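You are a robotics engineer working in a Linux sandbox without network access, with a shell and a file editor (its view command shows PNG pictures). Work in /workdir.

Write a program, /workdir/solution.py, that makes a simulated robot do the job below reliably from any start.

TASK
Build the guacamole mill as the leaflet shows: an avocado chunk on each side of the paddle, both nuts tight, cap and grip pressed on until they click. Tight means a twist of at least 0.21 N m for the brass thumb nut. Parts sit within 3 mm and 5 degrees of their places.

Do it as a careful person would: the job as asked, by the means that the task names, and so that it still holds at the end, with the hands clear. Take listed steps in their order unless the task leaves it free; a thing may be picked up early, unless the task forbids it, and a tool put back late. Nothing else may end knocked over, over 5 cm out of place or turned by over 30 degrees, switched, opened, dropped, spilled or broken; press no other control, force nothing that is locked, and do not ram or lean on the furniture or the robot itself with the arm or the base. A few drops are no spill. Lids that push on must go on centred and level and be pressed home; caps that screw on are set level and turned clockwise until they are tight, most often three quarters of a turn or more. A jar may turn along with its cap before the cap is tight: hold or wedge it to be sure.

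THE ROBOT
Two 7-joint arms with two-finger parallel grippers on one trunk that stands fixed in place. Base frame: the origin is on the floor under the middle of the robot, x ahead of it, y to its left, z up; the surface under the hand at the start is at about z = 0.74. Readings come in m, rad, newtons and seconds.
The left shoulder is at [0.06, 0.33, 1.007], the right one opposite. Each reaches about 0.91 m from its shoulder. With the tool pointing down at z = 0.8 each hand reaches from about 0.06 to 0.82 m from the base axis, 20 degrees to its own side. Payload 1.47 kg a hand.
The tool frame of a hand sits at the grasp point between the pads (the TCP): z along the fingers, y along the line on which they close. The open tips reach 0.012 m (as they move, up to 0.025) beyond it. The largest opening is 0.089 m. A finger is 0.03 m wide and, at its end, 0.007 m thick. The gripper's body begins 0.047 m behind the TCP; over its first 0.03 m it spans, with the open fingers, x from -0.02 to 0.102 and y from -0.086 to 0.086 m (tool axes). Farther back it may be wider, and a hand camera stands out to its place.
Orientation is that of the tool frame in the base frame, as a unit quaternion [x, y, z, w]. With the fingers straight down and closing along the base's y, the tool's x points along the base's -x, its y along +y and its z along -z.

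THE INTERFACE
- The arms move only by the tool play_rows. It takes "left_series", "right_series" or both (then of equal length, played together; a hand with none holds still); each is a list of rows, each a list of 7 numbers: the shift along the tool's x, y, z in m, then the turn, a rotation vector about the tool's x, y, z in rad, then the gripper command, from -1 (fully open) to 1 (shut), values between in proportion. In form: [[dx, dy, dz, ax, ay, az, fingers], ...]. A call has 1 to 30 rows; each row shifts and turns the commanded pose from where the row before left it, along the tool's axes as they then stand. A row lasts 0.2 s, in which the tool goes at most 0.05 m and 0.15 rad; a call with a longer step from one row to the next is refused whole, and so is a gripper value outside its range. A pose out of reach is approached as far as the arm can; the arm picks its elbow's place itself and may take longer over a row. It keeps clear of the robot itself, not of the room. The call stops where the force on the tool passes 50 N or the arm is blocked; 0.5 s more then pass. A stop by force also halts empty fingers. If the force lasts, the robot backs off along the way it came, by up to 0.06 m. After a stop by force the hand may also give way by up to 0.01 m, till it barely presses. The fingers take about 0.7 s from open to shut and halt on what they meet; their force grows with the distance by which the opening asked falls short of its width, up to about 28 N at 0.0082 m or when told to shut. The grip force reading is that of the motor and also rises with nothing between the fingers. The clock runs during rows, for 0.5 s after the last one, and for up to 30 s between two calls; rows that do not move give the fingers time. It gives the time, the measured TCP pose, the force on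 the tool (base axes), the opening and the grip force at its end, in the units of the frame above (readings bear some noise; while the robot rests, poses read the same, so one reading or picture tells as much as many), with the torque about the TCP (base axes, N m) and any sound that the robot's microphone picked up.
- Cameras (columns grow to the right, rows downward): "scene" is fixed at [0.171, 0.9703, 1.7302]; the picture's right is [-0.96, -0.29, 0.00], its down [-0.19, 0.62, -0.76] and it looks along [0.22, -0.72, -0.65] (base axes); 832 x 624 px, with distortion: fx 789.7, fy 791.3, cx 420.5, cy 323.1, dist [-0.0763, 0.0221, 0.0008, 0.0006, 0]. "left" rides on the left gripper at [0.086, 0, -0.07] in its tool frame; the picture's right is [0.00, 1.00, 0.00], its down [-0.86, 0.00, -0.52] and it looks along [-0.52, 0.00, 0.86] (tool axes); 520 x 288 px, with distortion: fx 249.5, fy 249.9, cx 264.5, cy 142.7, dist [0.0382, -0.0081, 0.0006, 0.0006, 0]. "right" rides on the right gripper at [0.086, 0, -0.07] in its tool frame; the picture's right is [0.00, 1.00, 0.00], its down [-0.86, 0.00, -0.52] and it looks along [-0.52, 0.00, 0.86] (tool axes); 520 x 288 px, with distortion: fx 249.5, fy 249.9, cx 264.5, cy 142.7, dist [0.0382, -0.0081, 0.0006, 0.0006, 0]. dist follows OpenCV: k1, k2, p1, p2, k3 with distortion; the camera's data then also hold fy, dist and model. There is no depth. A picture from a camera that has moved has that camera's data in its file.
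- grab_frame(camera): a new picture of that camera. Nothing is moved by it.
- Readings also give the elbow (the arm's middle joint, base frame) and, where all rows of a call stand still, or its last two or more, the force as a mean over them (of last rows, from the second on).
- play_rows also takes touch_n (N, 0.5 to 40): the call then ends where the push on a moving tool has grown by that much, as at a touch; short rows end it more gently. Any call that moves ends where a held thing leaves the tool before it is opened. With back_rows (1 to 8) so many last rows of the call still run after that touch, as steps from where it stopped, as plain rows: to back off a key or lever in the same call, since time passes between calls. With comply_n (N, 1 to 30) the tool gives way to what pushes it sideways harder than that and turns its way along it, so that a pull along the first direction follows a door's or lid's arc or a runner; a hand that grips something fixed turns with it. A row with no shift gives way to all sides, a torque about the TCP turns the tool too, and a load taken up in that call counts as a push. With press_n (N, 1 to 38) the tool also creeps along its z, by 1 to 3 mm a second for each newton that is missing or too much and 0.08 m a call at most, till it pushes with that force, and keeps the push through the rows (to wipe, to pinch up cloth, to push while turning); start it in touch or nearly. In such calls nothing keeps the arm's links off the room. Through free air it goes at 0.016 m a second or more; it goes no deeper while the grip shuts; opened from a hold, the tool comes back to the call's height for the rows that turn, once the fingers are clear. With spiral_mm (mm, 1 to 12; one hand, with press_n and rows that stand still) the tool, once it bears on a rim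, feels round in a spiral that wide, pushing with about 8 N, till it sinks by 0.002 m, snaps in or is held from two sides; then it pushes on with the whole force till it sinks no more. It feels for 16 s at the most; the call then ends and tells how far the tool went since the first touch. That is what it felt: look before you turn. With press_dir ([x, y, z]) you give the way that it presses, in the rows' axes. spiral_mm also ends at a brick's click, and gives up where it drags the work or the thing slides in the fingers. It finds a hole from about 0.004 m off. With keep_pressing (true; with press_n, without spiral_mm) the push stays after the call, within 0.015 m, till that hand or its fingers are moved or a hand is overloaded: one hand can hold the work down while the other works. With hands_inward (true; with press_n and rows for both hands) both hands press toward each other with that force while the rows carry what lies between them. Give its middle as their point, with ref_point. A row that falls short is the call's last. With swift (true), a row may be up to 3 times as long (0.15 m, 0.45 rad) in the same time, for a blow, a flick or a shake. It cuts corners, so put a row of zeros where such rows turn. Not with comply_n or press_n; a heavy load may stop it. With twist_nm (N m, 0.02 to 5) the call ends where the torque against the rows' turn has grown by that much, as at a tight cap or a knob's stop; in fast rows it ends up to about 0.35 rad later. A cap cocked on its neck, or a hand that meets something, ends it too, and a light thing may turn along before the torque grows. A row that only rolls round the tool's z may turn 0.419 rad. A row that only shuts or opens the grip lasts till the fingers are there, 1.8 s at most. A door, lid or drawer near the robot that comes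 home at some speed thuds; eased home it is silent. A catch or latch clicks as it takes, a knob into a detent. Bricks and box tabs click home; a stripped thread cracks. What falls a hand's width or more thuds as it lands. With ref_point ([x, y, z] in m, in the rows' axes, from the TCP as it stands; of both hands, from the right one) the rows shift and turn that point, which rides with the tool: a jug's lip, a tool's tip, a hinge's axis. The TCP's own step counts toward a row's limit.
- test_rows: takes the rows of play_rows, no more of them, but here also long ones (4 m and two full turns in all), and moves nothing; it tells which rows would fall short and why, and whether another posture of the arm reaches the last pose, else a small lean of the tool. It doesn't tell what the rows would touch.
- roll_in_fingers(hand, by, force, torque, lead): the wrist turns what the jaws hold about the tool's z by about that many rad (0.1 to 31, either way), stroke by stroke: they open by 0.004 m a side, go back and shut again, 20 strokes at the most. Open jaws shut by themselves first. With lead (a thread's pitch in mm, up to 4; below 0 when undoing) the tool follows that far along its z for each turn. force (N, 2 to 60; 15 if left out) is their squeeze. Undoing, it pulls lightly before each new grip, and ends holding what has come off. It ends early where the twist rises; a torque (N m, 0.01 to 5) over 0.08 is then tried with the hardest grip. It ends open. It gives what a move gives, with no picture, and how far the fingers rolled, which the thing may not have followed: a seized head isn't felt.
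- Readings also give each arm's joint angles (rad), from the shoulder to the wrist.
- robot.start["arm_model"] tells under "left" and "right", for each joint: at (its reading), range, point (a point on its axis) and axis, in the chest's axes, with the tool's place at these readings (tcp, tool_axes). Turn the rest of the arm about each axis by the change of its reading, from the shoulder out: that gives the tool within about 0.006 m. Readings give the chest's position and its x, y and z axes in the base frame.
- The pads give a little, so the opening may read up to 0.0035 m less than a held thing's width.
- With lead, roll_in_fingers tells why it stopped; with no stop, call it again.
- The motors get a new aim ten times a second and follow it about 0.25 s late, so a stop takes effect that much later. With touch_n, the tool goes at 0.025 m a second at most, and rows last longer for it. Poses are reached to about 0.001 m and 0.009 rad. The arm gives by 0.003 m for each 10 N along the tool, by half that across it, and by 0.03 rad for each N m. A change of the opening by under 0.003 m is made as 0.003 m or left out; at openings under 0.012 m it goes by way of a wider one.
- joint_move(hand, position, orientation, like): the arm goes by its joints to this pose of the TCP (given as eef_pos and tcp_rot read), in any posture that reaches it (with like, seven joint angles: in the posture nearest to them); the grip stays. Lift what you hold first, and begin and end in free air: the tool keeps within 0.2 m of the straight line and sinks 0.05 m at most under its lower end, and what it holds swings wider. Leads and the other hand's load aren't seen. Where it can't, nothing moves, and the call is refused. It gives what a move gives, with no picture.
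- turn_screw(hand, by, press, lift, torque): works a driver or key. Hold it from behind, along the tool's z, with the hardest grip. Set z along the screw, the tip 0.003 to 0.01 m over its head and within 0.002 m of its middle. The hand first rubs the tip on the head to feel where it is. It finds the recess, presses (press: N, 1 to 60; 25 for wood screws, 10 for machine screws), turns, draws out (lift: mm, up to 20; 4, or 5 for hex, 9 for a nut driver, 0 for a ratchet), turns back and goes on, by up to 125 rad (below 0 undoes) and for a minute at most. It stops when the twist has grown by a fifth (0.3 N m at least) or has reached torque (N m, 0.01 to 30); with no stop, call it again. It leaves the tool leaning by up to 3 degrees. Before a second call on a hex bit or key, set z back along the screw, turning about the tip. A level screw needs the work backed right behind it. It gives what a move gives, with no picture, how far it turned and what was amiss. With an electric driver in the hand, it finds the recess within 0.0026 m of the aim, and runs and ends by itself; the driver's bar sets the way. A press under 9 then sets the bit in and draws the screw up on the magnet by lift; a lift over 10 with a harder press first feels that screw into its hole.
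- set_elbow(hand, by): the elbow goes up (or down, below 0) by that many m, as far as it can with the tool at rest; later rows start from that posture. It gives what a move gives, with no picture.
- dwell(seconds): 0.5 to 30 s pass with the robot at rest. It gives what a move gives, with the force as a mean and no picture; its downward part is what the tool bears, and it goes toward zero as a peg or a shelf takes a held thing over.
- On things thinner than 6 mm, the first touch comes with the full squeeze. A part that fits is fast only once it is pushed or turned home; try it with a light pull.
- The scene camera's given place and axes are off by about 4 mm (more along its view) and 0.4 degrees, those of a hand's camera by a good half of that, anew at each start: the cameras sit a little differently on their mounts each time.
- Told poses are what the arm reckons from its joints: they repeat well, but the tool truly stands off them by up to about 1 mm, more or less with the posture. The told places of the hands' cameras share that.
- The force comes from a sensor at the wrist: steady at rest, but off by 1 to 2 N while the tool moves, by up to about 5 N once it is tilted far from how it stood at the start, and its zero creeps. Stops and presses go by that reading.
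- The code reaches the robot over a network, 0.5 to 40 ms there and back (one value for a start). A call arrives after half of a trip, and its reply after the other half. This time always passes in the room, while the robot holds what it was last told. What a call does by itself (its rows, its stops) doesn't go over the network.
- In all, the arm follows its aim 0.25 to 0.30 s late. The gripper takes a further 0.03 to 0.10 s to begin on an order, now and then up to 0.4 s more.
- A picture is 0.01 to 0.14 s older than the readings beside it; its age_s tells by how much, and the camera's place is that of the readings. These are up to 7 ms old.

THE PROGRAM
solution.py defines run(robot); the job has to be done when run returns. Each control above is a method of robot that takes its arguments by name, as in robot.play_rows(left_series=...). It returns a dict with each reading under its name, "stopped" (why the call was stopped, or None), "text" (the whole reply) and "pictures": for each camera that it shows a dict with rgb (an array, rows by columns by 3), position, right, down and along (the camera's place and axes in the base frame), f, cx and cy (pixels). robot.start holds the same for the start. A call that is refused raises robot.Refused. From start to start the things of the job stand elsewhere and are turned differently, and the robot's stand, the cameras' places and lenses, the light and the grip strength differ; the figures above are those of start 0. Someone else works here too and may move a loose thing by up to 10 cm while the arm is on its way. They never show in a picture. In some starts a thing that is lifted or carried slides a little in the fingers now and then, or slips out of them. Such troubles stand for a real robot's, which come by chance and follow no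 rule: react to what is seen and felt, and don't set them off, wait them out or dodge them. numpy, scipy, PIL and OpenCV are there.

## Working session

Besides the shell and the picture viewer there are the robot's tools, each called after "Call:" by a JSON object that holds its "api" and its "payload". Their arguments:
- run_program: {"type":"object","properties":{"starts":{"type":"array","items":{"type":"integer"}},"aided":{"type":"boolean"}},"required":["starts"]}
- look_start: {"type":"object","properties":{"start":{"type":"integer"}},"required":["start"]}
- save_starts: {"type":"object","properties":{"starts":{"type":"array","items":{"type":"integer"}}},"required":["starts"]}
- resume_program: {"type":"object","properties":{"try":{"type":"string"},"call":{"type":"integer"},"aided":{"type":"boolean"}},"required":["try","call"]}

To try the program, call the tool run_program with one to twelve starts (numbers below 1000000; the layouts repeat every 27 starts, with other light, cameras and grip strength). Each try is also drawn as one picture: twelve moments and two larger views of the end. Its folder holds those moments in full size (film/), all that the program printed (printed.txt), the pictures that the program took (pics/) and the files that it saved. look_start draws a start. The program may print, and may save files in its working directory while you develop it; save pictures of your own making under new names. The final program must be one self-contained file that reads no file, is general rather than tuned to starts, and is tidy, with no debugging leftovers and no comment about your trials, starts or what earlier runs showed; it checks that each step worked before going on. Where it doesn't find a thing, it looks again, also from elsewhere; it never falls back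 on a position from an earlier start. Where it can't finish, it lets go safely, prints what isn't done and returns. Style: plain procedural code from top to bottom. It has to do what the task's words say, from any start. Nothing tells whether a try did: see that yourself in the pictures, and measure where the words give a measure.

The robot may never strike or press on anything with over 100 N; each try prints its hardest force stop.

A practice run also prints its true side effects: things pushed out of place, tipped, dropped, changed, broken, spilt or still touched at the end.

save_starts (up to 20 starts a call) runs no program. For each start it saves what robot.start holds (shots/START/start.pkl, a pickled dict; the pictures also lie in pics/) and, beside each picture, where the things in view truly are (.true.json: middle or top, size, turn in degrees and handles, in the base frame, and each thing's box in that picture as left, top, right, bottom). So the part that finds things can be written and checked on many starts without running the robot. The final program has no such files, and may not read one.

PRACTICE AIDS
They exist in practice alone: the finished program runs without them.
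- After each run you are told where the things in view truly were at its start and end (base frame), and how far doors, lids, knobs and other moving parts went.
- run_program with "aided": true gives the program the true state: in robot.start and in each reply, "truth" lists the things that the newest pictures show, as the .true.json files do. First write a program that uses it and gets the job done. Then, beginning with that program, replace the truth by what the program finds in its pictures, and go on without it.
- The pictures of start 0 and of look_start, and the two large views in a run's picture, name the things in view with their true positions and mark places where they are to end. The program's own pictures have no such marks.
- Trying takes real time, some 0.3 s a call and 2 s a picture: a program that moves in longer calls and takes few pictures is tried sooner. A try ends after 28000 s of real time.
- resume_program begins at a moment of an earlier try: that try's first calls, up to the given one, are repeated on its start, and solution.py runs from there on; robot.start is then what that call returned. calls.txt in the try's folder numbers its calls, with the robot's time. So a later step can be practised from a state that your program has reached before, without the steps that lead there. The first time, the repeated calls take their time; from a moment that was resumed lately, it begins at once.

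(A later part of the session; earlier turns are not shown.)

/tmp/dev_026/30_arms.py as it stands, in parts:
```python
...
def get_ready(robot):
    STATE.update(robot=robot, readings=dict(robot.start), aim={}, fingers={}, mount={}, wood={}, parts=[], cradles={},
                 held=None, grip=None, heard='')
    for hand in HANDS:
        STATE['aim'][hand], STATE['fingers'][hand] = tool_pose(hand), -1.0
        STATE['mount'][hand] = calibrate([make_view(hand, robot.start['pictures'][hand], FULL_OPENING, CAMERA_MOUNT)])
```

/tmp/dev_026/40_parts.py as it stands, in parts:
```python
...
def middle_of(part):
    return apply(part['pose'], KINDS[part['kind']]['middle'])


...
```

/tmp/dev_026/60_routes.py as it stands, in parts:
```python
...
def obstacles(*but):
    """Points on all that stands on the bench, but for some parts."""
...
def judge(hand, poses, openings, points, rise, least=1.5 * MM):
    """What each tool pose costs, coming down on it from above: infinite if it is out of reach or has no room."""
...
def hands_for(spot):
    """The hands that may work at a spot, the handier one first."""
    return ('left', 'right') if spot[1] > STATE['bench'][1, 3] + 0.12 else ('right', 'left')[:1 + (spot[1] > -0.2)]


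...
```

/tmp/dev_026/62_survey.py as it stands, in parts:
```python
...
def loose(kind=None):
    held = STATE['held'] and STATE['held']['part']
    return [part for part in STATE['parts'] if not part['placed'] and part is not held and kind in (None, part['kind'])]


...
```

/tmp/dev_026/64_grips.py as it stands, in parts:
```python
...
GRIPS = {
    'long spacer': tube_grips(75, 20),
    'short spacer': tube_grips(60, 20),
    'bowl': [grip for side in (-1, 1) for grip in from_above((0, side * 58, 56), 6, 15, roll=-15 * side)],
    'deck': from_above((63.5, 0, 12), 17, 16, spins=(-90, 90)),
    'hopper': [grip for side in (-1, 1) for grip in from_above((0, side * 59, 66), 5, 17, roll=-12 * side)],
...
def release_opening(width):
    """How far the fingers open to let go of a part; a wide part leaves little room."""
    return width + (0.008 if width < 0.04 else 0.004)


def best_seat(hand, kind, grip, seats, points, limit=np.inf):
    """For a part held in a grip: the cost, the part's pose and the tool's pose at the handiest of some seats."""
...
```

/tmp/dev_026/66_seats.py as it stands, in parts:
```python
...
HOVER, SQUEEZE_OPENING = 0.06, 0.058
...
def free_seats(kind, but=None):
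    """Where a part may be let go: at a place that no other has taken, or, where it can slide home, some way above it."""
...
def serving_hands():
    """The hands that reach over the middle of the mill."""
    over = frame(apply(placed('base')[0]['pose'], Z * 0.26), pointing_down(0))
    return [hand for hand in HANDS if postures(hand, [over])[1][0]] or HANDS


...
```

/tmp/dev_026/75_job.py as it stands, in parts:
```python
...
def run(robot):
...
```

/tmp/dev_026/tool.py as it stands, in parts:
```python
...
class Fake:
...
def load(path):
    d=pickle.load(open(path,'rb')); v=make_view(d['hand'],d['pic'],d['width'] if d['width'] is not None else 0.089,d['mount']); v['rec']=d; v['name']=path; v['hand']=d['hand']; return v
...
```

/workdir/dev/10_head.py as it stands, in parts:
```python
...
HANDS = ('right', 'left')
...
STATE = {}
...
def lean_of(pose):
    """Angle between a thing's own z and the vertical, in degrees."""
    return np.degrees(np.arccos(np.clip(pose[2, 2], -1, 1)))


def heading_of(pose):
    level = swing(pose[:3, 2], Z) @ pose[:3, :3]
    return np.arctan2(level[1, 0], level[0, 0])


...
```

```bash
cd /workdir; sed -n 270,520p dev/70_steps.py; cat dev/75_job.py dev/dbg.py
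```

```text
        go(hand, shifted(start, along * way * MM), stride=0.002)
    held_aside = np.linalg.norm(push_on_part()[:2]) > 1.3
    log('rod', push_on_part(), way)
    if STATE['aim'][hand] is not start:
        go(hand, start, stride=0.002)
    return held_aside


def lower_into(seat):
    """Lowers the held part into its seat. The bridge goes onto the paddle's shaft first, and with it to the rods."""
    held = STATE['held']
    hand, kind, top = held['hand'], held['part']['kind'], max([0.002, *seat['catches']])
    go(hand, *[tool_for(shifted(seat['pose'], Z * (top + height))) for height in (0.016, 0.01)], stride=0.004, touch_n=8)
    held['weight'] = reading(hand, 'ft_force')
    if 'place' not in seat:
        slide_down(seat, 0 if seat['short'] else -2.5 * MM, 2.5 * MM)
        return
    line_up(seat, top + 3 * MM)
    if kind == 'bridge':
        to_rods = (placed('deck')[0]['pose'] - seat['pose'])[:3, 3] * [1, 1, 0]
        slide_down(seat, 0.043, 0.045)
        line_up(seat, 0.037)
        slide_down(seat, 0.0315, 0.033)
        go(hand, shifted(STATE['aim'][hand], to_rods), stride=0.001)
    end = 0 if seat['short'] else 2 * MM if kind == 'grip' else -6 * MM
    borne = slide_down(seat, end, LOW_ENOUGH.get(kind, 3.5) * MM)
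    if end < 0 and not borne or 'spacer' in kind and not is_on_rod():
        raise Setback(f'the {kind} meets nothing where it should go')
    if kind == 'nut' and height_over(seat) < 3 * MM:
        raise Setback('the nut slides down the rod without taking its thread')


def let_go(seat):
    """Opens the fingers a little and draws the hand straight up."""
    held = STATE['held']
    hand, part, pose = held['hand'], held['part'], held_pose()
    felt = is_held() and not seat['short'] and part['kind'] not in ('nut', 'cap', 'grip')
    set_opening(hand, release_opening(held['width']))
    sag = turn(X * CRANK_SAG * (part['kind'] == 'crank' and 'place' in seat))
    part['pose'] = frame([*pose[:2, 3], seat['pose'][2, 3] - seat['short']], seat['pose'][:3, :3] @ sag)
    part.update(placed='place' in seat, place=seat.get('place'), score=1.0, hand=hand, felt=felt, home=False)
    STATE.update(held=None, grip=None)
    lift(hand, 0.02, stride=0.005)
    lift(hand, max(seat['rise'] - 0.02, 0.001), stride=0.02)


def set_aside(part):
    """Moves a loose part to a free spot where it is easy to take."""
    found, views = close_look(part)
    plan = found and plan_aside(found)
    if not plan:
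        raise Setback(f"there is no way to move the {part['kind']} aside")
    log('aside', part['kind'], plan['hand'], round(plan['cost'], 2), plan['opening'])
    take(found, plan, views)
    seat = carry_to(plan['seats'])
    lower_into(seat)
    let_go(seat)


def draw_out():
    """Raises the held part out of the seat for which it was meant, with a wiggle where it binds."""
    hand, seat = STATE['held']['hand'], STATE['held']['seat']
    for _ in range(5):
        rest = seat['rise'] - height_over(seat)
        if rest < 2 * MM or not move(hand, shifted(STATE['aim'][hand], Z * rest), stride=0.004, touch_n=6):
            return
        wiggle_down(-0.006)


def put_back():
    """Returns the held part to where it was taken."""
    held = STATE['held']
    hand, seat = held['hand'], held['from']
    draw_out()
    check_hold()
    STATE['cradles'].pop(held['part']['kind'], None)
    travel(hand, tool_for(shifted(seat['pose'], Z * HOVER)))
    go(hand, tool_for(shifted(seat['pose'], Z * 0.025)), stride=0.008)
    sink(seat, -MM, touch=4)
    let_go(seat)


# ---------------------------------------------------------------- making parts fast

def clicked():
    return 'snap' in STATE['heard'] or 'click' in STATE['heard']


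def roll(hand, turns, pitch):
    """Turns the nut between the fingers; returns whether the twist has risen to that of a tight nut."""
    reply = command('roll_in_fingers', hand=hand, by=float(turns * 2 * np.pi), force=20, torque=TIGHT, lead=pitch / MM)
    STATE['aim'][hand], stopped = tool_pose(hand), reply['stopped'] or ''
    if 'nothing' in stopped:
        raise Setback('the nut is not between the fingers')
    return 'twist' in stopped


def screw_down(seat):
    """Turns the held nut down its thread till it is tight; one that binds early is backed off and started anew."""
    hand, backed_off = STATE['held']['hand'], False
    for _ in range(8):
        turns = height_over(seat) / THREAD
        tight = roll(hand, np.clip(turns + 0.3, 1.5, 4.9), THREAD if turns > 0.5 else 0.01 * THREAD)
        log('screwed', round(height_over(seat), 4))
        peek(hand)
        if tight and (height_over(seat) < 2.5 * MM or backed_off):
            return
        if tight:
            backed_off = True
            roll(hand, -1, -THREAD)
    raise Setback('the nut does not get tight')


def press_home():
    """Presses the held cap down till it clicks."""
    hand = STATE['held']['hand']
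    for force in (13, 20, 30):
        if not clicked():
            stand_still(hand, 3, press_n=force, press_dir=(-tool_pose(hand)[2, :3]).tolist())
    if not clicked():
        raise Setback('the cap does not click')


def straighten(seat):
    """Turns the held crank to and fro through its play, which brings it and the paddle in line with the bridge."""
    hand, pose = STATE['held']['hand'], held_pose()
    heading = wrap(heading_of(placed('bridge')[0]['pose']), np.pi)
    off = heading - heading_of(pose)
    go(hand, *[nudged(STATE['aim'][hand], pose[:3, 3], np.eye(3), [0, 0, 0, 0, 0, off + side * np.copysign(CRANK_PLAY, off)])
               for side in (1, -1, 0)], stride=0.001)
    seat['pose'][:3, :3] = placed('paddle')[0]['pose'][:3, :3] = turn(Z * heading)


def fasten(seat):
    """Screws down the held nut, straightens the held crank or presses on the held cap."""
    part = STATE['held']['part']
    if part['kind'] == 'nut':
        screw_down(seat)
    elif part['kind'] == 'crank':
        straighten(seat)
    elif part['kind'] == 'cap':
        press_home()
    part['fast'] = part['kind'] == 'nut' or clicked()


def plan_squeeze():
    """The hand and the level tool pose with one finger under the crank's end and the other over the grip."""
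    place, points = places('grip')[0], obstacles(*placed('crank'), *placed('grip'))
    ways = [turn(Z * np.radians(heading)) @ place[:3, 0] for heading in (0, -10, 10, -20, 20, -30, 30, -40, 40)]
    goals = [frame(apply(place, [0, aside, 0.014]) - way * (tip_reach(SQUEEZE_OPENING) - 0.007), np.c_[np.cross(up, way), up, way])
             for way in ways for aside in (0.005, 0.008) for up in (Z, -Z)]
    gaps = np.array([min(gap_to(points, goal @ frame(-Z * back), hand_boxes(SQUEEZE_OPENING)) for back in (0, 0.01, 0.02))
                     for goal in goals])
    plans = []
    for rank, hand in enumerate(HANDS):
        costs = judge(hand, [goal @ frame(-Z * 0.05) for goal in goals], [SQUEEZE_OPENING], obstacles(), 0.04)
        costs[(gaps < MM) | ~postures(hand, goals)[1]] = np.inf
        costs += np.arange(len(goals)) / 30 + rank
        plans.append((costs.min(), hand, goals[costs.argmin()]))
    cost, hand, goal = min(plans, key=lambda plan: plan[0])
    if not np.isfinite(cost):
        raise Setback('no hand gets round the end of the crank')
    return hand, goal


def squeeze_grip(part):
    """Presses the grip onto its pin between two fingers, since the crank would give way to a push from above."""
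    hand, goal = plan_squeeze()
    travel(hand, goal @ frame(-Z * 0.05))
    set_opening(hand, SQUEEZE_OPENING)
    go(hand, goal @ frame(-Z * 0.027), stride=0.008)
    go(hand, shifted(STATE['aim'][hand], Z * (goal[2, 3] - tool_pose(hand)[2, 3])))
    STATE['heard'] = ''
    if not move(hand, STATE['aim'][hand] @ frame(Z * 0.027), stride=0.003, touch_n=2.5):
        peek(hand)
        set_opening(hand, 0)
        stand_still(hand, 3)
        peek(hand)
        set_opening(hand, SQUEEZE_OPENING)
    go(hand, STATE['aim'][hand] @ frame(-Z * 0.05), stride=0.005)
    part['fast'], placed('crank')[0]['home'] = clicked(), False
    if not part['fast']:
        raise Setback('the grip does not click')


# ---------------------------------------------------------------- looking at the mill

def uncovered(part, view):
    """A picture with the outlines of the parts that sit over a placed part."""
    later = [*PLACES][['base', *PLACES].index(part['kind']):]
    above = [other for kind in later if kind not in ('paddle', 'sieve') for other in placed(kind)]
    return {**view, 'hidden': [outline(view, corners(body_of(other)))[3] for other in above]}


def carry_along(part, pose):
    """Gives a placed part a new pose. The plates go with the rods, so all that is built moves with them;
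    cap and grip move with the crank."""
    change = pose @ inverse(part['pose'])
    along = ['base', *PLACES] if part['kind'] in ('base', 'deck', 'bridge') else ['cap', 'grip'] * (part['kind'] == 'crank')
    for other in STATE['parts']:
        if other is part or other['placed'] and other['kind'] in along:
            other['pose'] = change @ other['pose']


def measure(part, view):
    """Finds where a placed part sits; returns the share of its outline that shows."""
    spin = 4 if KINDS[part['kind']]['turns'] < 3 else 0.01
    if part['kind'] == 'paddle' and placed('bridge'):
        pose, share = fit('shaft', part['pose'], [view], (2, 2, 0.01), (0.01, 0.01, 0.01), reaches=(5, 3, 2))
    else:
        pose, share = fit(part['kind'], part['pose'], [uncovered(part, view)], (3, 3, 0.2), (0.02, 0.02, spin), reaches=(8, 5, 3, 2))
    log('measure', part['kind'], round(share, 2), pose[:3, 3], pose[:3, 3] - part['pose'][:3, 3], round(np.degrees(heading_of(pose)), 1))
    if share > SEEN:
        carry_along(part, pose)
        part['seen by'] = view['hand']
    return share


def find_mill_again(plate, view):
    """Searches a picture for the mill's big plate round where it was. A part that was let go last may have stayed behind."""
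    fresh = [(part, part['pose']) for part in placed('bowl') + placed('chunk') if not part['home']]
    shifts, doubt, found = np.linspace(-0.105, 0.105, 7), ((20, 20, 0.2), (0.02, 0.02, 8)), [(plate['pose'], 0.45)]
    guesses = [nudged(plate['pose'], plate['pose'][:3, 3], np.eye(3), [x, y, 0, 0, 0, spin])
               for x in shifts for y in shifts for spin in np.radians(np.linspace(-48, 48, 9))]
    rough = [fit(plate['kind'], guess, [view], *doubt, reaches=(16, 6)) for guess in guesses]
    for guess, _ in sorted(rough, key=lambda fitted: -fitted[1])[:30]:
        carry_along(plate, guess)
        found.append(fit(plate['kind'], guess, [uncovered(plate, view)], *doubt))
    carry_along(plate, max(found, key=lambda fitted: fitted[1])[0])
    log('mill again', round(max(f[1] for f in found), 2), plate['pose'][:3, 3] - found[0][0][:3, 3], round(np.degrees(heading_of(plate['pose'])), 1))
    for part, before in fresh:
        part['pose'] = max(part['pose'], before, key=lambda pose: fit(part['kind'], pose, [view], (3, 3, 1), (1, 1, 3))[1])


def inspect(hand, kinds, heading=0):
    """Looks at the mill from above; measures its plates, the paddle or the crank, and the placed parts of some kinds."""
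    plate = (placed('deck') or placed('base'))[0]
    for count in range(3):
        view = view_of(apply((placed('bridge') or [plate])[0]['pose'], Z * 0.02), 0.22, heading + AHEAD, hand)
        plate['score'] = measure(plate, view)
        if plate['score'] > 0.55:
            break
        if count == 2:
            raise Setback('the mill is not to be seen where it was')
        find_mill_again(plate, view_of(apply(plate['pose'], Z * 0.02), 0.36, count * np.pi / 2 + AHEAD, hand))
    kinds = {*kinds, 'bridge', 'crank' if placed('crank') else 'paddle'} - {plate['kind']}
    for kind in sorted(kinds, key=['base', 'bridge', *PLACES].index):
        for part in placed(kind):
            part['score'] = measure(part, view)


# ---------------------------------------------------------------- the steps

def put_in(kind, choice):
    """Brings a loose part of a kind to its place, or first makes that possible."""
    part, views = find(kind, choice)
    plan = plan_pick(part, GRIPS[kind], free_seats(kind))
    if plan is None:
        return set_aside(in_the_way(part) or part)
    log('plan', plan['hand'], round(plan['cost'], 2), plan['opening'], 'tool lean %.0f' % (180 - lean_of(plan['stand'] @ plan['grip']['pose'])))
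    guide = PLACES[kind][0]
    if placed(guide)[0].get('seen by') != plan['hand']:
        inspect(plan['hand'], [guide])
    take(part, plan, views)
    install(carry_to(free_seats(kind)))


def install(seat):
    STATE['heard'] = ''
    lower_into(seat)
    fasten(seat)
    let_go(seat)


def put_right(part):
    """Takes hold of a part in the mill again: a nut, the crank or the cap to work it there, another to set it down better."""
    kind = part['kind']
    seats = [seat for seat in free_seats(kind, part) if seat['place'] == part['place']]
    plan = plan_pick(part, GRIPS[kind], seats)
    part['mended'] = part.get('mended', 0) + 1
    if plan is None:
        raise Setback(f'there is no way to take hold of the {kind} again')
    if kind in ('nut', 'crank', 'cap'):
        seize(part, plan)
        STATE['heard'], STATE['held']['seat'] = '', seats[0]
        fasten(seats[0])
        let_go(seats[0])
    else:
        take(part, plan)
        install(carry_to(seats))


def is_astray(part):
    """Whether a part that nothing guides into its place sits too far off it."""
    place = places(part['kind'])[part['place']]
    turned = abs(wrap(heading_of(part['pose']) - heading_of(place), np.pi)) * (KINDS[part['kind']]['turns'] < 3)
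    off = np.linalg.norm(part['pose'][:2, 3] - place[:2, 3])
    log('off', part['kind'], round(off, 4), round(np.degrees(turned), 1))
    most_off, most_turned = {'bowl': (2.8, 9), 'paddle': (9, 3), 'chunk': (4, 8), 'crank': (9, 2.5)}.get(part['kind'], (15, 90))
    return off > most_off * MM or turned > np.radians(most_turned)


def lies_elsewhere(part):
    """Looks over the bench for a part that does not show in its place."""
    kind, count = part['kind'], len(loose(part['kind']))
    forget(part)
    notice(survey(), afresh=kind)
    if sum(other['score'] > SURE for other in loose(kind)) > count:
        return True
    STATE['parts'] = [other for other in STATE['parts'] if other['placed'] or other['score'] > SURE] + [part]
    return False


def review(part):
    """Looks at a part that was let go in the mill, and does what it still needs."""
    kind = part['kind']
    inspect(part['hand'], [kind])
    if part['score'] < SEEN and not (part['felt'] or part.get('fast')):
        inspect(part['hand'], [kind], heading=np.pi / 2)
        if part['score'] < SEEN and lies_elsewhere(part):
            return
    if kind == 'grip' and not part.get('fast'):
        squeeze_grip(part)
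    elif kind in ('nut', 'cap') and not part.get('fast') or is_astray(part) and part.get('mended', 0) < 2:
        put_right(part)
    else:
        part['home'] = True


def advance(kind, choice):
    """Does the next thing that the step for a kind of part needs."""
    waiting = [part for part in placed(kind) if not part['home']]
    if waiting:
        review(waiting[0])
    elif kind == 'deck' and under_deck():
        set_aside(under_deck()[0])
    else:
        put_in(kind, choice)


def forget(part):
    STATE['parts'] = [other for other in STATE['parts'] if other is not part]


def recover():
    """After a setback: returns what a hand still holds, gives up what it has lost, and doubts the mill's place."""
    held = STATE['held']
    if STATE['grip']:
        STATE['grip']['cost'] += 1
    for part in STATE['parts']:
        part.pop('seen by', None)
    if held and is_held():
        put_back()
    elif held:
        seat = held['seat']
        off = held_pose()[:3, 3] - seat['pose'][:3, 3]
        if 'place' in seat and np.linalg.norm(off[:2]) < 5 * MM and off[2] < max([0.012, *seat['catches']]):
            let_go(seat)
        else:
            forget(held['part'])
    STATE.update(held=None, grip=None)


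def undone():
    """The kinds of parts that are not yet all home, in the leaflet's order."""
    if 'pop' in STATE['heard']:
        STATE['heard'] = ''
        for part in placed('cap'):
            part.update(fast=False, home=False)
    return [kind for kind in PLACES if sum(part['home'] for part in placed(kind)) < KINDS[kind]['count']]


def attempt(action, *arguments):
    """Does something; returns whether it went without a setback."""
    try:
        action(*arguments)
        return True
    except Setback as setback:
        print(f'Setback: {setback}.')
        log('SETBACK', setback)
        peek('right')
        peek('left')
        return False


def run(robot):
    get_ready(robot)
    tries, setbacks = collections.Counter(), collections.Counter()
    ready = attempt(take_stock)
    while ready and undone():
        kind = undone()[0]
        tries[kind] += 1
        if tries[kind] > 20 or setbacks[kind] > 6:
            break
        log(checkpoint(kind))
        if STATE['held'] or not attempt(advance, kind, setbacks[kind]):
            setbacks[kind] += 1
            attempt(recover)
    if STATE['held']:
        attempt(recover)
    for hand in HANDS if ready else ():
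        attempt(travel, hand, PARKED[hand])
    print(f"Not done: {', '.join(undone())}." if undone() else 'The mill is built.')


import pickle as _pk, time as _tm, base64 as _b64, zlib as _zl, traceback as _tb
np.set_printoptions(precision=4, suppress=True, linewidth=200, legacy='1.25') if np.__version__ >= '2' else np.set_printoptions(precision=4, suppress=True, linewidth=200)
_command = command
_LOG = {'n': 0}
def log(*a):
    with open('log.txt', 'a') as f: print('%6.1f' % STATE['readings']['time'], *a, file=f)
def checkpoint(name):
    if 'tag' not in _LOG:
        for p in STATE['parts']: log(p['kind'], '%.2f' % p['score'], middle_of(p), '%.0f' % lean_of(p['pose']))
    _LOG['tag'] = name
    d = {k: v for k, v in STATE.items() if k not in ('robot', 'readings')}
    d['readings'] = {k: v for k, v in STATE['readings'].items() if k not in ('pictures', 'truth', 'text')}
    d['start'] = {k: STATE['robot'].start[k] for k in ('arm_model', 'chest position')}
    _pk.dump(d, open('ck%03d.pkl' % _LOG['n'], 'wb')); return '===== %s checkpoint %d real %d' % (name, _LOG['n'], _tm.time() % 100000)
def peek(hand):
    look(hand)
_get_ready, _take_stock = get_ready, take_stock
def get_ready(robot):
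    _LOG['resumed'] = RESUME and robot.start['time'] > 1
    restore(robot, *RESUME) if _LOG['resumed'] else _get_ready(robot)
def take_stock():
    if not _LOG['resumed']: _take_stock()
def restore(robot, blob, n):
    d = _pk.loads(_zl.decompress(_b64.b64decode(blob)))
    robot.start.update(d.pop('start')); STATE.update({'heard': '', 'wood': {}, **d}, robot=robot); _LOG['n'] = n
def command(name, **k):
    h = k.get('hand') or k.get('camera') or ('left' if 'left_series' in k else 'right')
    _LOG['n'] += 1
    try:
        r = _command(name, **k)
    except Setback as e:
        log('#%d' % _LOG['n'], name, 'REFUSED', e); raise
    if name == 'grab_frame':
        _pk.dump({'pic': r['pictures'][h], 'hand': h, 'width': STATE['readings'].get(h + '_width'), 'mount': STATE['mount'].get(h), 'truth': r.get('truth'), 'tag': _LOG.get('tag'), 'parts': STATE.get('parts'), 'held': STATE.get('held'), 'bench': STATE.get('bench'), 'cradles': STATE.get('cradles'), 'wood': dict(STATE['wood'])}, open('v%03d.pkl' % _LOG['n'], 'wb'))
        log('#%d' % _LOG['n'], 'look', h)
    elif name != 'dwell':
        o = {a: b for a, b in k.items() if not a.endswith('series') and a not in ('press_dir', 'hand', 'position', 'orientation', 'like')}
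        extra = {a: b for a, b in r.items() if not a.startswith(('left_', 'right_', 'chest', 'left j', 'right j')) and a not in ('time', 'text', 'stopped', 'pictures', 'truth')}
        log('#%d' % _LOG['n'], name[:4], h[0], o or '', np.array(r[h + '_eef_pos']), 'F', r[h + '_ft_force'], 'T', r[h + '_ft_torque'], 'w', r[h + '_width'], r[h + '_gripper_force'], (r['stopped'] or '').replace('the force on the tool changed by as much as was asked', 'TOUCH').split('; the commanded')[0][:200], extra or '')
    return r
```

```bash
cd /workdir; cat dev/lg.sh; cat dev/tool.py | head -130; cat dev/z.py; cat dev/build.sh; grep -n "=====\|SETBACK\|plan \|aside\|off " runs/026_start99/log.txt | cut -c1-200
```

```text
#!/bin/bash
# compact log: lg.sh run [from-pattern]
sed -n "/${2:-=====}/,\$p" /workdir/runs/$1/log.txt | grep -v '#[0-9]* join' | grep -v '#.* play .  \[.*[0-9]  $' | sed 's/array(//g; s/stopped in row/row/; s/ (right hand)//; s/ (left hand)//; s/{.stopped.*//; s/  */ /g' | cut -c1-${W:-170}
import sys,pickle,glob,json,os
for f in sorted(glob.glob('/workdir/dev/[1-7][0-9]_*.py')): exec(compile(open(f).read(),f,'exec'))
np.set_printoptions(precision=4,suppress=True,linewidth=170)
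log=peek=lambda *a: None
STATE['wood']={}
def start_mount(s,h):
    st=pickle.load(open(f'/workdir/shots/{s}/start.pkl','rb'))
    return calibrate([make_view(h,st['pictures'][h],0.089,CAMERA_MOUNT)])
def oldview(run,name,s,h,w=0.089):
    return make_view(pickle.load(open(f'/workdir/runs/{run}/{name}.pkl','rb')),w,start_mount(s,h))
def rectify(v,o,a,b,ra,rb,res,grid=0.005):
    A,B=np.meshgrid(np.arange(ra[0],ra[1],res),np.arange(rb[1],rb[0],-res))
    uv=project(v,np.array(o)+A[...,None]*np.array(a)+B[...,None]*np.array(b)).astype(np.float32)
    im=cv2.remap(v['image'],uv[...,0],uv[...,1],cv2.INTER_CUBIC)
    im=(255*(im.clip(0,255)/255)**0.8).astype(np.uint8)[:,:,::-1].copy(); ov=im.copy()
    for k in range(-60,61):
        col=(0,0,255) if k==0 else (255,0,0) if k%2==0 else (255,255,0)
        c=int(round((k*grid-ra[0])/res)); cv2.line(ov,(c,0),(c,im.shape[0]),col,1)
        c=int(round((rb[1]-k*grid)/res)); cv2.line(ov,(0,c),(im.shape[1],c),col,1)
    return cv2.addWeighted(im,0.65,ov,0.35,0)
def side(v,o,ra,rb,res,grid=0.005):
    d=unit((np.array(o)-v['eye'][:3,3])*[1,1,0]); return rectify(v,o,np.cross(d,Z),Z,ra,rb,res,grid)
def tile(ims,out='/workdir/m.png',W=1900):
    rows=[[]];x=0
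    for i in ims:
        if x+i.shape[1]>W and rows[-1]: rows.append([]);x=0
        rows[-1].append(i);x+=i.shape[1]+4
    H=sum(max(i.shape[0] for i in r)+4 for r in rows);Wd=max(sum(i.shape[1]+4 for i in r) for r in rows);O=np.zeros((H,Wd,3),np.uint8);y=0
    for r in rows:
        x=0
        for i in r: O[y:y+i.shape[0],x:x+i.shape[1]]=i;x+=i.shape[1]+4
        y+=max(i.shape[0] for i in r)+4
    cv2.imwrite(out,O)
class Fake:
    class Refused(Exception): pass
    def __init__(s,n): s.start=pickle.load(open(f'/workdir/shots/{n}/start.pkl','rb'))
def load(path):
    d=pickle.load(open(path,'rb')); v=make_view(d['hand'],d['pic'],d['width'] if d['width'] is not None else 0.089,d['mount']); v['rec']=d; v['name']=path; v['hand']=d['hand']; return v
def views(run): return [load(f) for f in sorted(glob.glob(f'/workdir/runs/{run}/v*.pkl'))]
def show(v,scale=1,text=None):
    im=cv2.resize((255*(v['image'].clip(0,255)/255)**0.8).astype(np.uint8)[:,:,::-1],None,fx=scale,fy=scale,interpolation=cv2.INTER_CUBIC).copy()
    cv2.putText(im,text or (os.path.basename(v['name'])[:4]+' '+str(v['rec']['tag'])),(3,14),0,0.5,(0,255,255),1); return im
def tri(*pairs):
    A=np.zeros((3,3));B=np.zeros(3)
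    for v,px in pairs:
        d=unit(rays(v,px));M=np.eye(3)-np.outer(d,d);A+=M;B+=M@v['eye'][:3,3]
    return np.linalg.solve(A,B)
NAMES={'mill base':'base','little blue bowl':'bowl','hopper deck':'deck','steel hopper':'hopper','sieve disc':'sieve','mashing paddle':'paddle','peeled avocado chunk':'chunk','bearing bridge':'bridge','black crank':'crank','brass thumb nut':'nut','brass shaft cap':'cap','green crank grip':'grip','long spacer':'long spacer','short spacer':'short spacer','mill leaflet':'leaflet'}
def true_pose(t):
    k=NAMES[t['name']]; b=KINDS[k]['body']; c=(b.min(0)+b.max(0))/2
    R=turn(Z*np.radians(t['yaw']+90))
    return k,frame(np.array(t['centre'])-R@c,R)
def draw(im,v,kind,pose,scale,col=(0,255,0)):
    for c,sp,px,n in contours(v,kind,pose):
        for p in px: cv2.circle(im,tuple(np.round(((p+.5)*scale-.5)*16).astype(int).tolist()),10,col,-1,cv2.LINE_AA,4)
def crop(im,v,kind,pose,scale,pad=14):
    p=project(v,apply(pose,KINDS[kind]['body'])); lo=np.maximum((p.min(0)-pad)*scale,0).astype(int); hi=np.maximum((p.max(0)+pad)*scale,1).astype(int); return im[lo[1]:hi[1],lo[0]:hi[0]].copy()
def surveys():
    out={}
    for s in (0,1,2,5,7,11,12,14):
        out[s]=[]
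        for n,h in (('s0','left'),('s1','right'),('s2','right')):
            v=oldview(f'008_start{s}',n,s,h); v['truth']=pickle.load(open(f'/workdir/runs/008_start{s}/{n}.pkl','rb'))['truth']; v['name']=f'{s}{n}'; v['rec']={'tag':''}; out[s].append(v)
    return out
sys.path.insert(0,'/workdir')
def alltruth(s,V=()):
    T={}
    for f in glob.glob(f'/workdir/shots/{s%27}/pics/*.true.json'):
        for t in json.load(open(f))['things']: T[t['name'],tuple(np.round(t['centre'],2))]=t
    for v in V:
        for t in v.get('truth') or []: T[t['name'],tuple(np.round(t['centre'],2))]=t
    return [t for t in T.values() if t['name'] in NAMES]
def compare(parts,T):
    o=''; used=set()
    for p in parts:
        b=KINDS[p['kind']]['body']; c=apply(p['pose'],(b.min(0)+b.max(0))/2)
        C=[t for t in T if NAMES[t['name']]==p['kind']]
        if not C: o+=' ?%s(%.2f,%s,L%d)'%(p['kind'],p['score'],np.round(c,3),lean_of(p['pose'])); continue
        t=min(C,key=lambda t:np.linalg.norm(c-t['centre'])); e=(c-t['centre'])*1000; used.add(id(t))
        dl=min(lean_of(p['pose']),180-lean_of(p['pose']))-min(t['tilt'],180-t['tilt'])
        if np.abs(e).max()>3.5 or abs(dl)>6 or p['score']<0.5: o+=' %s(%.2f e%s L%d/%d)'%(p['kind'],p['score'],np.round(e).astype(int),lean_of(p['pose']),t['tilt'])
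    for k in KINDS:
        n=sum(p['kind']==k for p in parts)
        if n<KINDS[k]['count'] and k!='leaflet': o+=' MISSING '+k
    return o
def setup(run,s):
    STATE.pop('bench',None); get_ready(Fake(s%27)); V=views(run)
    for v in V: v['truth']=v['rec']['truth']
    p=[p for p in sort_out(sightings('base',V[:2])+sightings('deck',V[:2]),[]) if p['kind']=='base'][0]
    p.update(pose=p['pose'] @ frame(axes=turn(Z * np.pi * (p['pose'][0, 0] < 0))), placed=True)
    STATE['parts'],STATE['bench']=[p],p['pose']
    for v in V: v.pop('clear',None)
    return V
def overlay(V,parts,scale=1.2):
    ims=[]
    for v in V:
        im=show(v,scale)
        for p in parts: draw(im,v,p['kind'],p['pose'],scale)
        ims.append(im)
    return ims
def why(hand,poses,openings,points,rise):
    poses=np.array(poses); angles,good=postures(hand,poses); above,ga=postures(hand,[shifted(p,Z*rise) for p in poses],angles); ag=arm_gaps(hand,angles,points)
    for i,p in enumerate(poses):
        B=hand_boxes(openings[0]); gs=[min(gap_to(points,shifted(p,Z*h),b[None]) for h in np.linspace(0,rise,3)) for b in B]
        print('   hd %4.0f tilt %2.0f'%(np.degrees(np.arctan2(p[1,0],p[0,0])),180-lean_of(p)),good[i],ga[i],angles[i].round(2),'dq %.2f arm %.3f head %.4f gap %.4f box %d'%(np.abs(above[i]-angles[i]).max(),ag[i],min(headroom(p[None],hand_boxes(o))[0] for o in openings),min(gs),np.argmin(gs)))
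def build_to(last):
    for kind in PLACES:
        if kind==last: return
        for n in range(KINDS[kind]['count']):
            L=loose(kind)
            if L: STATE['parts']=[p for p in STATE['parts'] if p is not L[0]]
            STATE['parts'].append({'kind':kind,'pose':places(kind)[n],'placed':True,'score':1,'place':n})
def at(run,n,start=None):
    v=load(f'/workdir/runs/{run}/v{n:03d}.pkl'); r=v['rec']
    if 'robot' not in STATE: get_ready(Fake(int(run.split('start')[1])%27))
    STATE['parts'],STATE['held']=r['parts'],r['held']; STATE['cradles']=r.get('cradles') or {}; STATE['wood'].update(r.get('wood') or {})
    STATE['bench']=r['bench'] if r.get('bench') is not None else r['parts'][0]['pose']
    return v
def pic(run,n,scale=1.2,model=True):
    v=at(run,n); im=show(v,scale)
    if model:
        for p in STATE['parts']:
            if STATE['held'] and p is STATE['held']['part']: draw(im,v,p['kind'],v['tool']@STATE['held']['pose'],scale,(0,0,255))
            else: draw(im,v,p['kind'],p['pose'],scale)
    return im
exec(open('/workdir/dev/tool.py').read())
import re
def looks(run,a,b):
    return [int(m[1]) for m in re.finditer(r'#(\d+) look',open(f'runs/{run}/log.txt').read()) if a<=int(m[1])<=b]
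def zoom(run,n,kind,scale=3,pad=30,model=True):
    v=at(run,n); im=show(v,scale); H=STATE['held']
    P=[(v['tool']@H['pose'] if H and p is H['part'] else p['pose']) for p in STATE['parts'] if p['kind']==kind]
    if model:
        for p in P: draw(im,v,kind,p,scale)
    c=crop(im,v,kind,P[0],scale,pad); cv2.putText(c,str(n),(3,14),0,0.5,(0,255,255),1); return c
#!/bin/bash
# usage: [CK=runs/x/ckNNN.pkl] build.sh [extra files...]   (no extras = final build)
cd /workdir; cat dev/[1-7][0-9]_*.py "$@" > solution.py
if [ $# -gt 0 ]; then python3 - <<P >> solution.py
import base64,zlib
ck="$CK"
print('\nRESUME =', (base64.b64encode(zlib.compress(open(ck,'rb').read())).decode(), int(ck[-7:-4])) if ck else None)
P
else python3 - <<'P'
import re
s=''.join(l for l in open('solution.py') if not re.match(r'\s*(log|peek)\(',l))
open('solution.py','w').write(re.sub(r'\n{4,}','\n\n\n',s))
P
fi
python3 -m py_compile solution.py && wc -l solution.py; python3 -m pyflakes solution.py 2>/dev/null
37:  28.7 ===== long spacer checkpoint 17 real 72179
42:  43.1 plan right 9.69 0.026000000000000002 tool lean 20
86:  97.8 ===== long spacer checkpoint 52 real 72299
94: 110.6 off long spacer 0.001 0.0
95: 110.6 ===== long spacer checkpoint 57 real 72316
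101: 116.5 plan right 3.82 0.041999999999999996 tool lean 14
140: 165.5 ===== long spacer checkpoint 88 real 72438
149: 178.5 off long spacer 0.0008 0.0
150: 178.5 ===== bowl checkpoint 93 real 72456
156: 185.7 plan right 0.91 0.027999999999999997 tool lean 15
189: 224.8 ===== bowl checkpoint 121 real 72548
196: 234.4 off bowl 0.0006 0.0
197: 234.4 ===== deck checkpoint 125 real 72562
203: 239.9 aside bridge right 4.53 0.041999999999999996
232: 286.1 ===== deck checkpoint 152 real 72656
237: 291.4 plan left 6.4 0.039 tool lean 15
282: 346.8 SETBACK the deck meets nothing where it should go
298: 371.4 ===== deck checkpoint 199 real 72850
302: 373.9 plan left 6.43 0.039 tool lean 15
343: 427.2 SETBACK the deck meets nothing where it should go
362: 457.8 ===== deck checkpoint 245 real 73047
366: 460.8 plan left 5.62 0.029 tool lean 15
441: 564.6 SETBACK the deck does not go into its place
457: 585.6 ===== deck checkpoint 310 real 73363
461: 589.2 plan left 5.74 0.039 tool lean 15
504: 640.4 SETBACK the deck meets nothing where it should go
521: 668.5 ===== deck checkpoint 355 real 73546
525: 670.6 plan left 6.13 0.039 tool lean 15
571: 732.4 SETBACK the deck meets nothing where it should go
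588: 759.2 ===== deck checkpoint 402 real 73730
592: 762.7 plan left 6.43 0.039 tool lean 15
628: 803.5 SETBACK the deck meets nothing where it should go
645: 830.8 ===== deck checkpoint 443 real 73867
649: 833.0 plan right 4.17 0.039 tool lean 15
689: 891.9 ===== deck checkpoint 475 real 73957
695: 897.7 off deck 0.0011 0.0
696: 897.7 ===== hopper checkpoint 479 real 73964
701: 902.6 plan left 0.83 0.027 tool lean 12
719: 923.5 SETBACK no clear route for the left hand
731: 937.5 ===== hopper checkpoint 505 real 74031
735: 939.1 plan left 0.94 0.027 tool lean 12
772: 981.8 ===== hopper checkpoint 534 real 74091
779: 986.1 off hopper 0.0002 0.0
780: 986.1 ===== sieve checkpoint 538 real 74095
784: 988.6 plan right 3.65 0.044 tool lean 0
824:1042.9 ===== sieve checkpoint 569 real 74168
831:1047.9 off sieve 0.0004 0.0
832:1047.9 ===== paddle checkpoint 573 real 74174
837:1051.4 plan right 0.45 0.032 tool lean 0
876:1095.5 ===== paddle checkpoint 604 real 74241
882:1098.3 off paddle 0.0015 0.4
883:1098.3 ===== chunk checkpoint 607 real 74246
888:1107.8 plan right 6.72 0.064 tool lean 13
922:1151.8 ===== chunk checkpoint 635 real 74320
930:1159.5 off chunk 0.0009 1.5
931:1159.5 ===== chunk checkpoint 639 real 74329
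940:1175.7 aside chunk right 1.05 0.064
968:1219.5 ===== chunk checkpoint 667 real 74422
976:1234.8 aside chunk left 2.58 0.064
1002:1273.3 ===== chunk checkpoint 692 real 74519
1014:1302.6 aside chunk left 0.93 0.064
1040:1336.3 ===== chunk checkpoint 721 real 74619
1047:1345.4 aside chunk left 1.37 0.064
1073:1379.3 ===== chunk checkpoint 745 real 74697
1082:1398.1 aside chunk left 1.53 0.064
1108:1432.0 ===== chunk checkpoint 771 real 74784
1115:1440.9 aside chunk left 1.37 0.064
1141:1474.0 ===== chunk checkpoint 795 real 74859
1150:1493.2 aside chunk left 1.55 0.064
1176:1527.7 ===== chunk checkpoint 821 real 74946
1183:1536.5 aside chunk left 1.38 0.064
1208:1570.3 ===== chunk checkpoint 844 real 75022
1219:1593.0 aside chunk left 1.43 0.064
1245:1626.7 ===== chunk checkpoint 872 real 75113
1252:1636.1 aside chunk left 1.38 0.064
1277:1669.7 ===== chunk checkpoint 895 real 75190
1288:1692.8 aside chunk left 1.44 0.064
1314:1726.5 ===== chunk checkpoint 923 real 75278
1321:1735.5 aside chunk left 1.37 0.064
1347:1768.7 ===== chunk checkpoint 947 real 75353
1356:1788.0 aside chunk left 1.55 0.064
1382:1823.1 ===== chunk checkpoint 973 real 75439
1389:1832.6 aside chunk left 1.37 0.064
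1415:1866.7 ===== chunk checkpoint 997 real 75516
1424:1886.3 aside chunk left 1.55 0.064
1450:1921.2 ===== chunk checkpoint 1023 real 75604
1457:1930.2 aside chunk left 1.37 0.064
1483:1964.2 ===== chunk checkpoint 1047 real 75666
1492:1984.7 aside chunk left 1.56 0.064
1509:2011.6 SETBACK the chunk has left the fingers
1512:2011.6 ===== chunk checkpoint 1069 real 75726
1535:2052.4 aside chunk left 1.97 0.064
```

```bash
cd /workdir; cat /tmp/b2.py; cat > /tmp/c1.py <<'E'
exec(open('/workdir/dev/tool.py').read())
def ck(run,n):
    d=pickle.load(open(f'/workdir/runs/{run}/ck{n:03d}.pkl','rb'))
    get_ready(Fake(int(run.split('start')[1])%27)); STATE['robot'].start.update(d.pop('start')); STATE.update(d)
    for p in STATE['parts']: print('%-13s'%p['kind'],p['placed'],middle_of(p),'lean %.0f hd %.0f'%(lean_of(p['pose']),np.degrees(heading_of(p['pose']))),round(p['score'],2))
E
cat > /tmp/c2.py <<'E'
exec(open('/tmp/c1.py').read())
ck('026_start99',721)
part=loose('chunk')[0]
seats=free_seats('chunk'); others=obstacles(part)
print(serving_hands(), hands_for(middle_of(part)))
for hand in HANDS:
  for g in GRIPS['chunk']:
    c,s,t=best_seat(hand,'chunk',g,seats,others)
    st=part['pose']
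    print(hand, np.round(g['pose'][:3,2],2), np.round(g['pose'][:3,0],2), 'seat',round(c,2), s and s['short'], 'pick', judge(hand,[st@g['pose']],[g['width']+.022,g['width']],obstacles(),HOVER))
E
python3 /tmp/c2.py
```

```text
exec(open('/workdir/dev/tool.py').read())
v=at('025_start99',28)
d=pickle.load(open('/workdir/runs/025_start99/ck030.pkl','rb')); STATE['robot'].start.update(d['start'])
for part in loose('long spacer'):
    print(middle_of(part))
    points=obstacles(); kind='long spacer'
    stands=[part['pose'] @ one for one in symmetries(kind, flips=True)]
    for gi,grip in enumerate(GRIPS[kind]+ROUGH_GRIPS[kind]):
        options=[s@grip['pose'] for s in stands if (s@grip['pose'])[2,2]<-0.45]
        if not options: continue
        poses=np.array(options); angles,good=postures('right',poses); above,ga=postures('right',[shifted(p,Z*HOVER) for p in poses],angles)
        B=hand_boxes(0.026)
        gaps=np.array([min(gap_to(points,shifted(p,Z*h),B) for h in np.linspace(0,.02,5)) for p in poses]); hr=np.minimum(headroom(poses,B),headroom(poses,hand_boxes(.02)))
        g=np.minimum(gaps,hr)
        ok=good&ga
        print(gi,len(options),'reach',ok.sum(),'best gap any %.4f'%g.max(),'reachable %.4f'%(g[ok].max() if ok.any() else -1), 'gap/hr',gaps[ok][g[ok].argmax()] if ok.any() else '',hr[ok][g[ok].argmax()] if ok.any() else '')
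base          True [ 0.6531 -0.105   0.7639] lean 0 hd 0 0.99
leaflet       True [0.9253 0.0019 0.8714] lean 0 hd 0 1.0
long spacer   True [ 0.6529 -0.0138  0.8124] lean 0 hd 135 0.61
long spacer   True [ 0.653  -0.1962  0.8124] lean 0 hd -75 0.69
bowl          True [ 0.6529 -0.1045  0.8029] lean 0 hd 75 0.98
deck          True [ 0.6521 -0.1055  0.8559] lean 0 hd -180 0.89
hopper        True [ 0.6519 -0.1055  0.9096] lean 0 hd 30 0.6
sieve         True [ 0.6521 -0.1053  0.8486] lean 0 hd 15 0.17
paddle        True [ 0.654  -0.1047  0.8648] lean 0 hd -0 0.88
chunk         True [ 0.6253 -0.1058  0.865 ] lean 0 hd -179 0.61
crank         False [ 0.4715 -0.0329  0.767 ] lean 0 hd -0 0.61
grip          False [ 0.4464 -0.1814  0.7645] lean 89 hd 123 0.92
short spacer  False [ 0.7408 -0.5297  0.7818] lean 0 hd 19 0.91
short spacer  False [ 0.5944 -0.5648  0.7493] lean 90 hd -85 0.91
nut           False [ 0.4981 -0.4207  0.7589] lean 0 hd 5 0.89
nut           False [ 0.4822 -0.5095  0.759 ] lean 0 hd -21 0.83
chunk         False [0.4544 0.1966 0.7665] lean 0 hd 0 1.0
cap           False [ 0.491  -0.2272  0.7612] lean 90 hd -180 0.69
bridge        False [ 0.6402 -0.3628  0.759 ] lean 0 hd 90 0.49
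['right'] ('left', 'right')
right [-0.22  0.   -0.97] [-0.97  0.    0.22] seat inf None pick [1.0437]
right [-0.22  0.   -0.97] [ 0.97  0.   -0.22] seat inf None pick [0.5625]
right [-0.19  0.   -0.98] [-0.98  0.    0.19] seat inf None pick [1.0303]
right [-0.19  0.   -0.98] [ 0.98  0.   -0.19] seat inf None pick [0.5575]
right [-0.14  0.   -0.99] [-0.99  0.    0.14] seat inf None pick [1.0086]
right [-0.14  0.   -0.99] [ 0.99  0.   -0.14] seat inf None pick [0.5494]
right [-0.07  0.   -1.  ] [-1.    0.    0.07] seat inf None pick [0.9746]
right [-0.07  0.   -1.  ] [ 1.    0.   -0.07] seat inf None pick [0.5391]
left [-0.22  0.   -0.97] [-0.97  0.    0.22] seat inf None pick [3.3151]
left [-0.22  0.   -0.97] [ 0.97  0.   -0.22] seat inf None pick [0.4752]
left [-0.19  0.   -0.98] [-0.98  0.    0.19] seat inf None pick [3.3065]
left [-0.19  0.   -0.98] [ 0.98  0.   -0.19] seat inf None pick [0.473]
left [-0.14  0.   -0.99] [-0.99  0.    0.14] seat inf None pick [3.2924]
left [-0.14  0.   -0.99] [ 0.99  0.   -0.14] seat inf None pick [0.4689]
left [-0.07  0.   -1.  ] [-1.    0.    0.07] seat inf None pick [3.2686]
left [-0.07  0.   -1.  ] [ 1.    0.   -0.07] seat inf None pick [0.4624]
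```

```bash
cd /workdir; cat > /tmp/c2.py <<'E'
exec(open('/tmp/c1.py').read())
ck('026_start99',721)
part=loose('chunk')[0]
seats=free_seats('chunk'); others=obstacles(part)
for hand in ('right',):
  for g in GRIPS['chunk'][:2]+GRIPS['chunk'][6:]:
    for s in seats[::2]:
        print(hand,np.round(g['pose'][:3,2],2),s['short'],s['rise'], s['pose'][:3,3])
        why(hand,[s['pose']@g['pose']],[release_opening(g['width']),g['width']],others,s['rise'])
E
python3 /tmp/c2.py | tail -26; grep -n "mill base" runs/026_start99/*.txt | head; ls runs/026_start99 | head -20
```

```text
cap           False [ 0.491  -0.2272  0.7612] lean 90 hd -180 0.69
bridge        False [ 0.6402 -0.3628  0.759 ] lean 0 hd 90 0.49
right [-0.22  0.   -0.97] 0.002 0.055999999999999994 [ 0.681  -0.1053  0.8526]
   hd  180 tilt 13 False False [ 0.32  1.18  0.    0.4   0.07  1.77 -2.81] dq 0.23 arm 0.018 head 0.1118 gap 0.0000 box 4
right [-0.22  0.   -0.97] 0.009 0.049 [ 0.681  -0.1053  0.8596]
   hd  180 tilt 13 False False [ 0.32  1.17  0.    0.4   0.07  1.78 -2.81] dq 0.23 arm 0.023 head 0.1188 gap 0.0016 box 2
right [-0.22  0.   -0.97] 0.025 0.033 [ 0.681  -0.1053  0.8756]
   hd  180 tilt 13 False False [ 0.32  1.11  0.    0.47  0.07  1.77 -2.81] dq 0.12 arm 0.033 head 0.1348 gap 0.0050 box 2
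right [-0.22  0.   -0.97] 0.002 0.055999999999999994 [ 0.681  -0.1053  0.8526]
   hd   -0 tilt 13 False False [0.32 1.18 0.   0.4  0.07 1.77 0.33] dq 0.23 arm 0.018 head 0.1118 gap 0.0000 box 4
right [-0.22  0.   -0.97] 0.009 0.049 [ 0.681  -0.1053  0.8596]
   hd   -0 tilt 13 False False [0.32 1.17 0.   0.4  0.07 1.78 0.33] dq 0.25 arm 0.023 head 0.1188 gap 0.0016 box 3
right [-0.22  0.   -0.97] 0.025 0.033 [ 0.681  -0.1053  0.8756]
   hd   -0 tilt 13 False False [0.32 1.11 0.   0.47 0.07 1.77 0.33] dq 0.11 arm 0.033 head 0.1348 gap 0.0050 box 3
right [-0.07  0.   -1.  ] 0.002 0.055999999999999994 [ 0.681  -0.1053  0.8526]
   hd  180 tilt  4 True True [ 0.34  0.83  0.    1.03  0.02  1.34 -2.8 ] dq 0.17 arm 0.011 head 0.1140 gap 0.0000 box 2
right [-0.07  0.   -1.  ] 0.009 0.049 [ 0.681  -0.1053  0.8596]
   hd  180 tilt  4 True True [ 0.34  0.83  0.    1.02  0.02  1.36 -2.8 ] dq 0.15 arm 0.017 head 0.1210 gap 0.0000 box 2
right [-0.07  0.   -1.  ] 0.025 0.033 [ 0.681  -0.1053  0.8756]
   hd  180 tilt  4 True True [ 0.34  0.83  0.    0.98  0.02  1.41 -2.8 ] dq 0.11 arm 0.032 head 0.1370 gap 0.0013 box 2
right [-0.07  0.   -1.  ] 0.002 0.055999999999999994 [ 0.681  -0.1053  0.8526]
   hd   -0 tilt  4 True True [0.34 0.83 0.   1.03 0.02 1.34 0.34] dq 0.17 arm 0.011 head 0.1140 gap 0.0000 box 2
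right [-0.07  0.   -1.  ] 0.009 0.049 [ 0.681  -0.1053  0.8596]
   hd   -0 tilt  4 True True [0.34 0.83 0.   1.02 0.02 1.36 0.34] dq 0.15 arm 0.017 head 0.1210 gap 0.0000 box 2
right [-0.07  0.   -1.  ] 0.025 0.033 [ 0.681  -0.1053  0.8756]
   hd   -0 tilt  4 True True [0.34 0.83 0.   0.98 0.02 1.41 0.34] dq 0.11 arm 0.032 head 0.1370 gap 0.0013 box 3
calls.txt
ck017.pkl
ck052.pkl
ck057.pkl
ck088.pkl
ck093.pkl
ck1023.pkl
ck1047.pkl
ck1069.pkl
ck121.pkl
ck125.pkl
ck152.pkl
ck199.pkl
ck245.pkl
ck310.pkl
ck355.pkl
ck402.pkl
ck443.pkl
ck475.pkl
ck479.pkl
```

```bash
cd /workdir; cat dev/moved.py; python3 dev/moved.py 2>&1 | tail -40; python3 - <<'E'
import json,glob
for s in range(27):
    for f in glob.glob(f'/workdir/shots/{s}/pics/*scene*.true.json'):
        for t in json.load(open(f))['things']:
            if t['name']=='mill base': print(s,[round(x,3) for x in t['centre'][:2]],t['yaw'],end=' | ')
E
```

```text
import sys,glob,pickle,numpy as np
for run in sys.argv[1:]:
    last={}; touched=set(); out=[]
    for f in sorted(glob.glob(f'{run}/v*.pkl'),key=lambda f:int(f.split('/v')[-1][:-4])):
        d=pickle.load(open(f,'rb')); H=d.get('held'); n=f.split('/v')[-1][:-4]
        for t in d.get('truth') or []:
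            if 'centre' not in t: continue
            c=np.array(t['centre']); L=last.setdefault(t['name'],[])
            if L and c[2]<0.8 and min(np.linalg.norm(c-o) for o in L)>0.006 and not (H and H['part']['kind'].split()[-1] in t['name']):
                out.append(f"{n}:{d['tag']}|{t['name']} {c.round(3)} t{t['tilt']} nearest {min(np.linalg.norm(c-o) for o in L):.3f}")
            L.append(c)
    print(run,*out,sep='\n   ')
0 [0.613, -0.152] -90.0 | 1 [0.564, -0.042] -91.0 | 2 [0.515, 0.0] -90.0 | 3 [0.565, -0.05] -90.0 | 4 [0.465, 0.0] -90.0 | 5 [0.465, -0.05] -90.0 | 6 [0.459, -0.153] -91.0 | 7 [0.615, -0.05] -90.0 | 8 [0.565, -0.05] -90.0 | 9 [0.563, -0.063] -90.0 | 10 [0.613, -0.1] -89.0 | 11 [0.508, -0.06] -90.0 | 12 [0.565, -0.098] -90.0 | 13 [0.515, 0.0] -90.0 | 14 [0.515, -0.1] -90.0 | 15 [0.465, 0.05] -90.0 | 16 [0.565, -0.05] -90.0 | 17 [0.615, -0.05] -90.0 | 18 [0.655, -0.1] -90.0 | 19 [0.565, -0.1] -90.0 | 20 [0.515, -0.1] -90.0 | 21 [0.515, 0.0] -90.0 | 22 [0.565, -0.15] -90.0 | 23 [0.563, -0.141] -89.0 | 24 [0.51, -0.059] -90.0 | 25 [0.615, -0.05] -90.0 | 26 [0.615, -0.05] -90.0 | 
```

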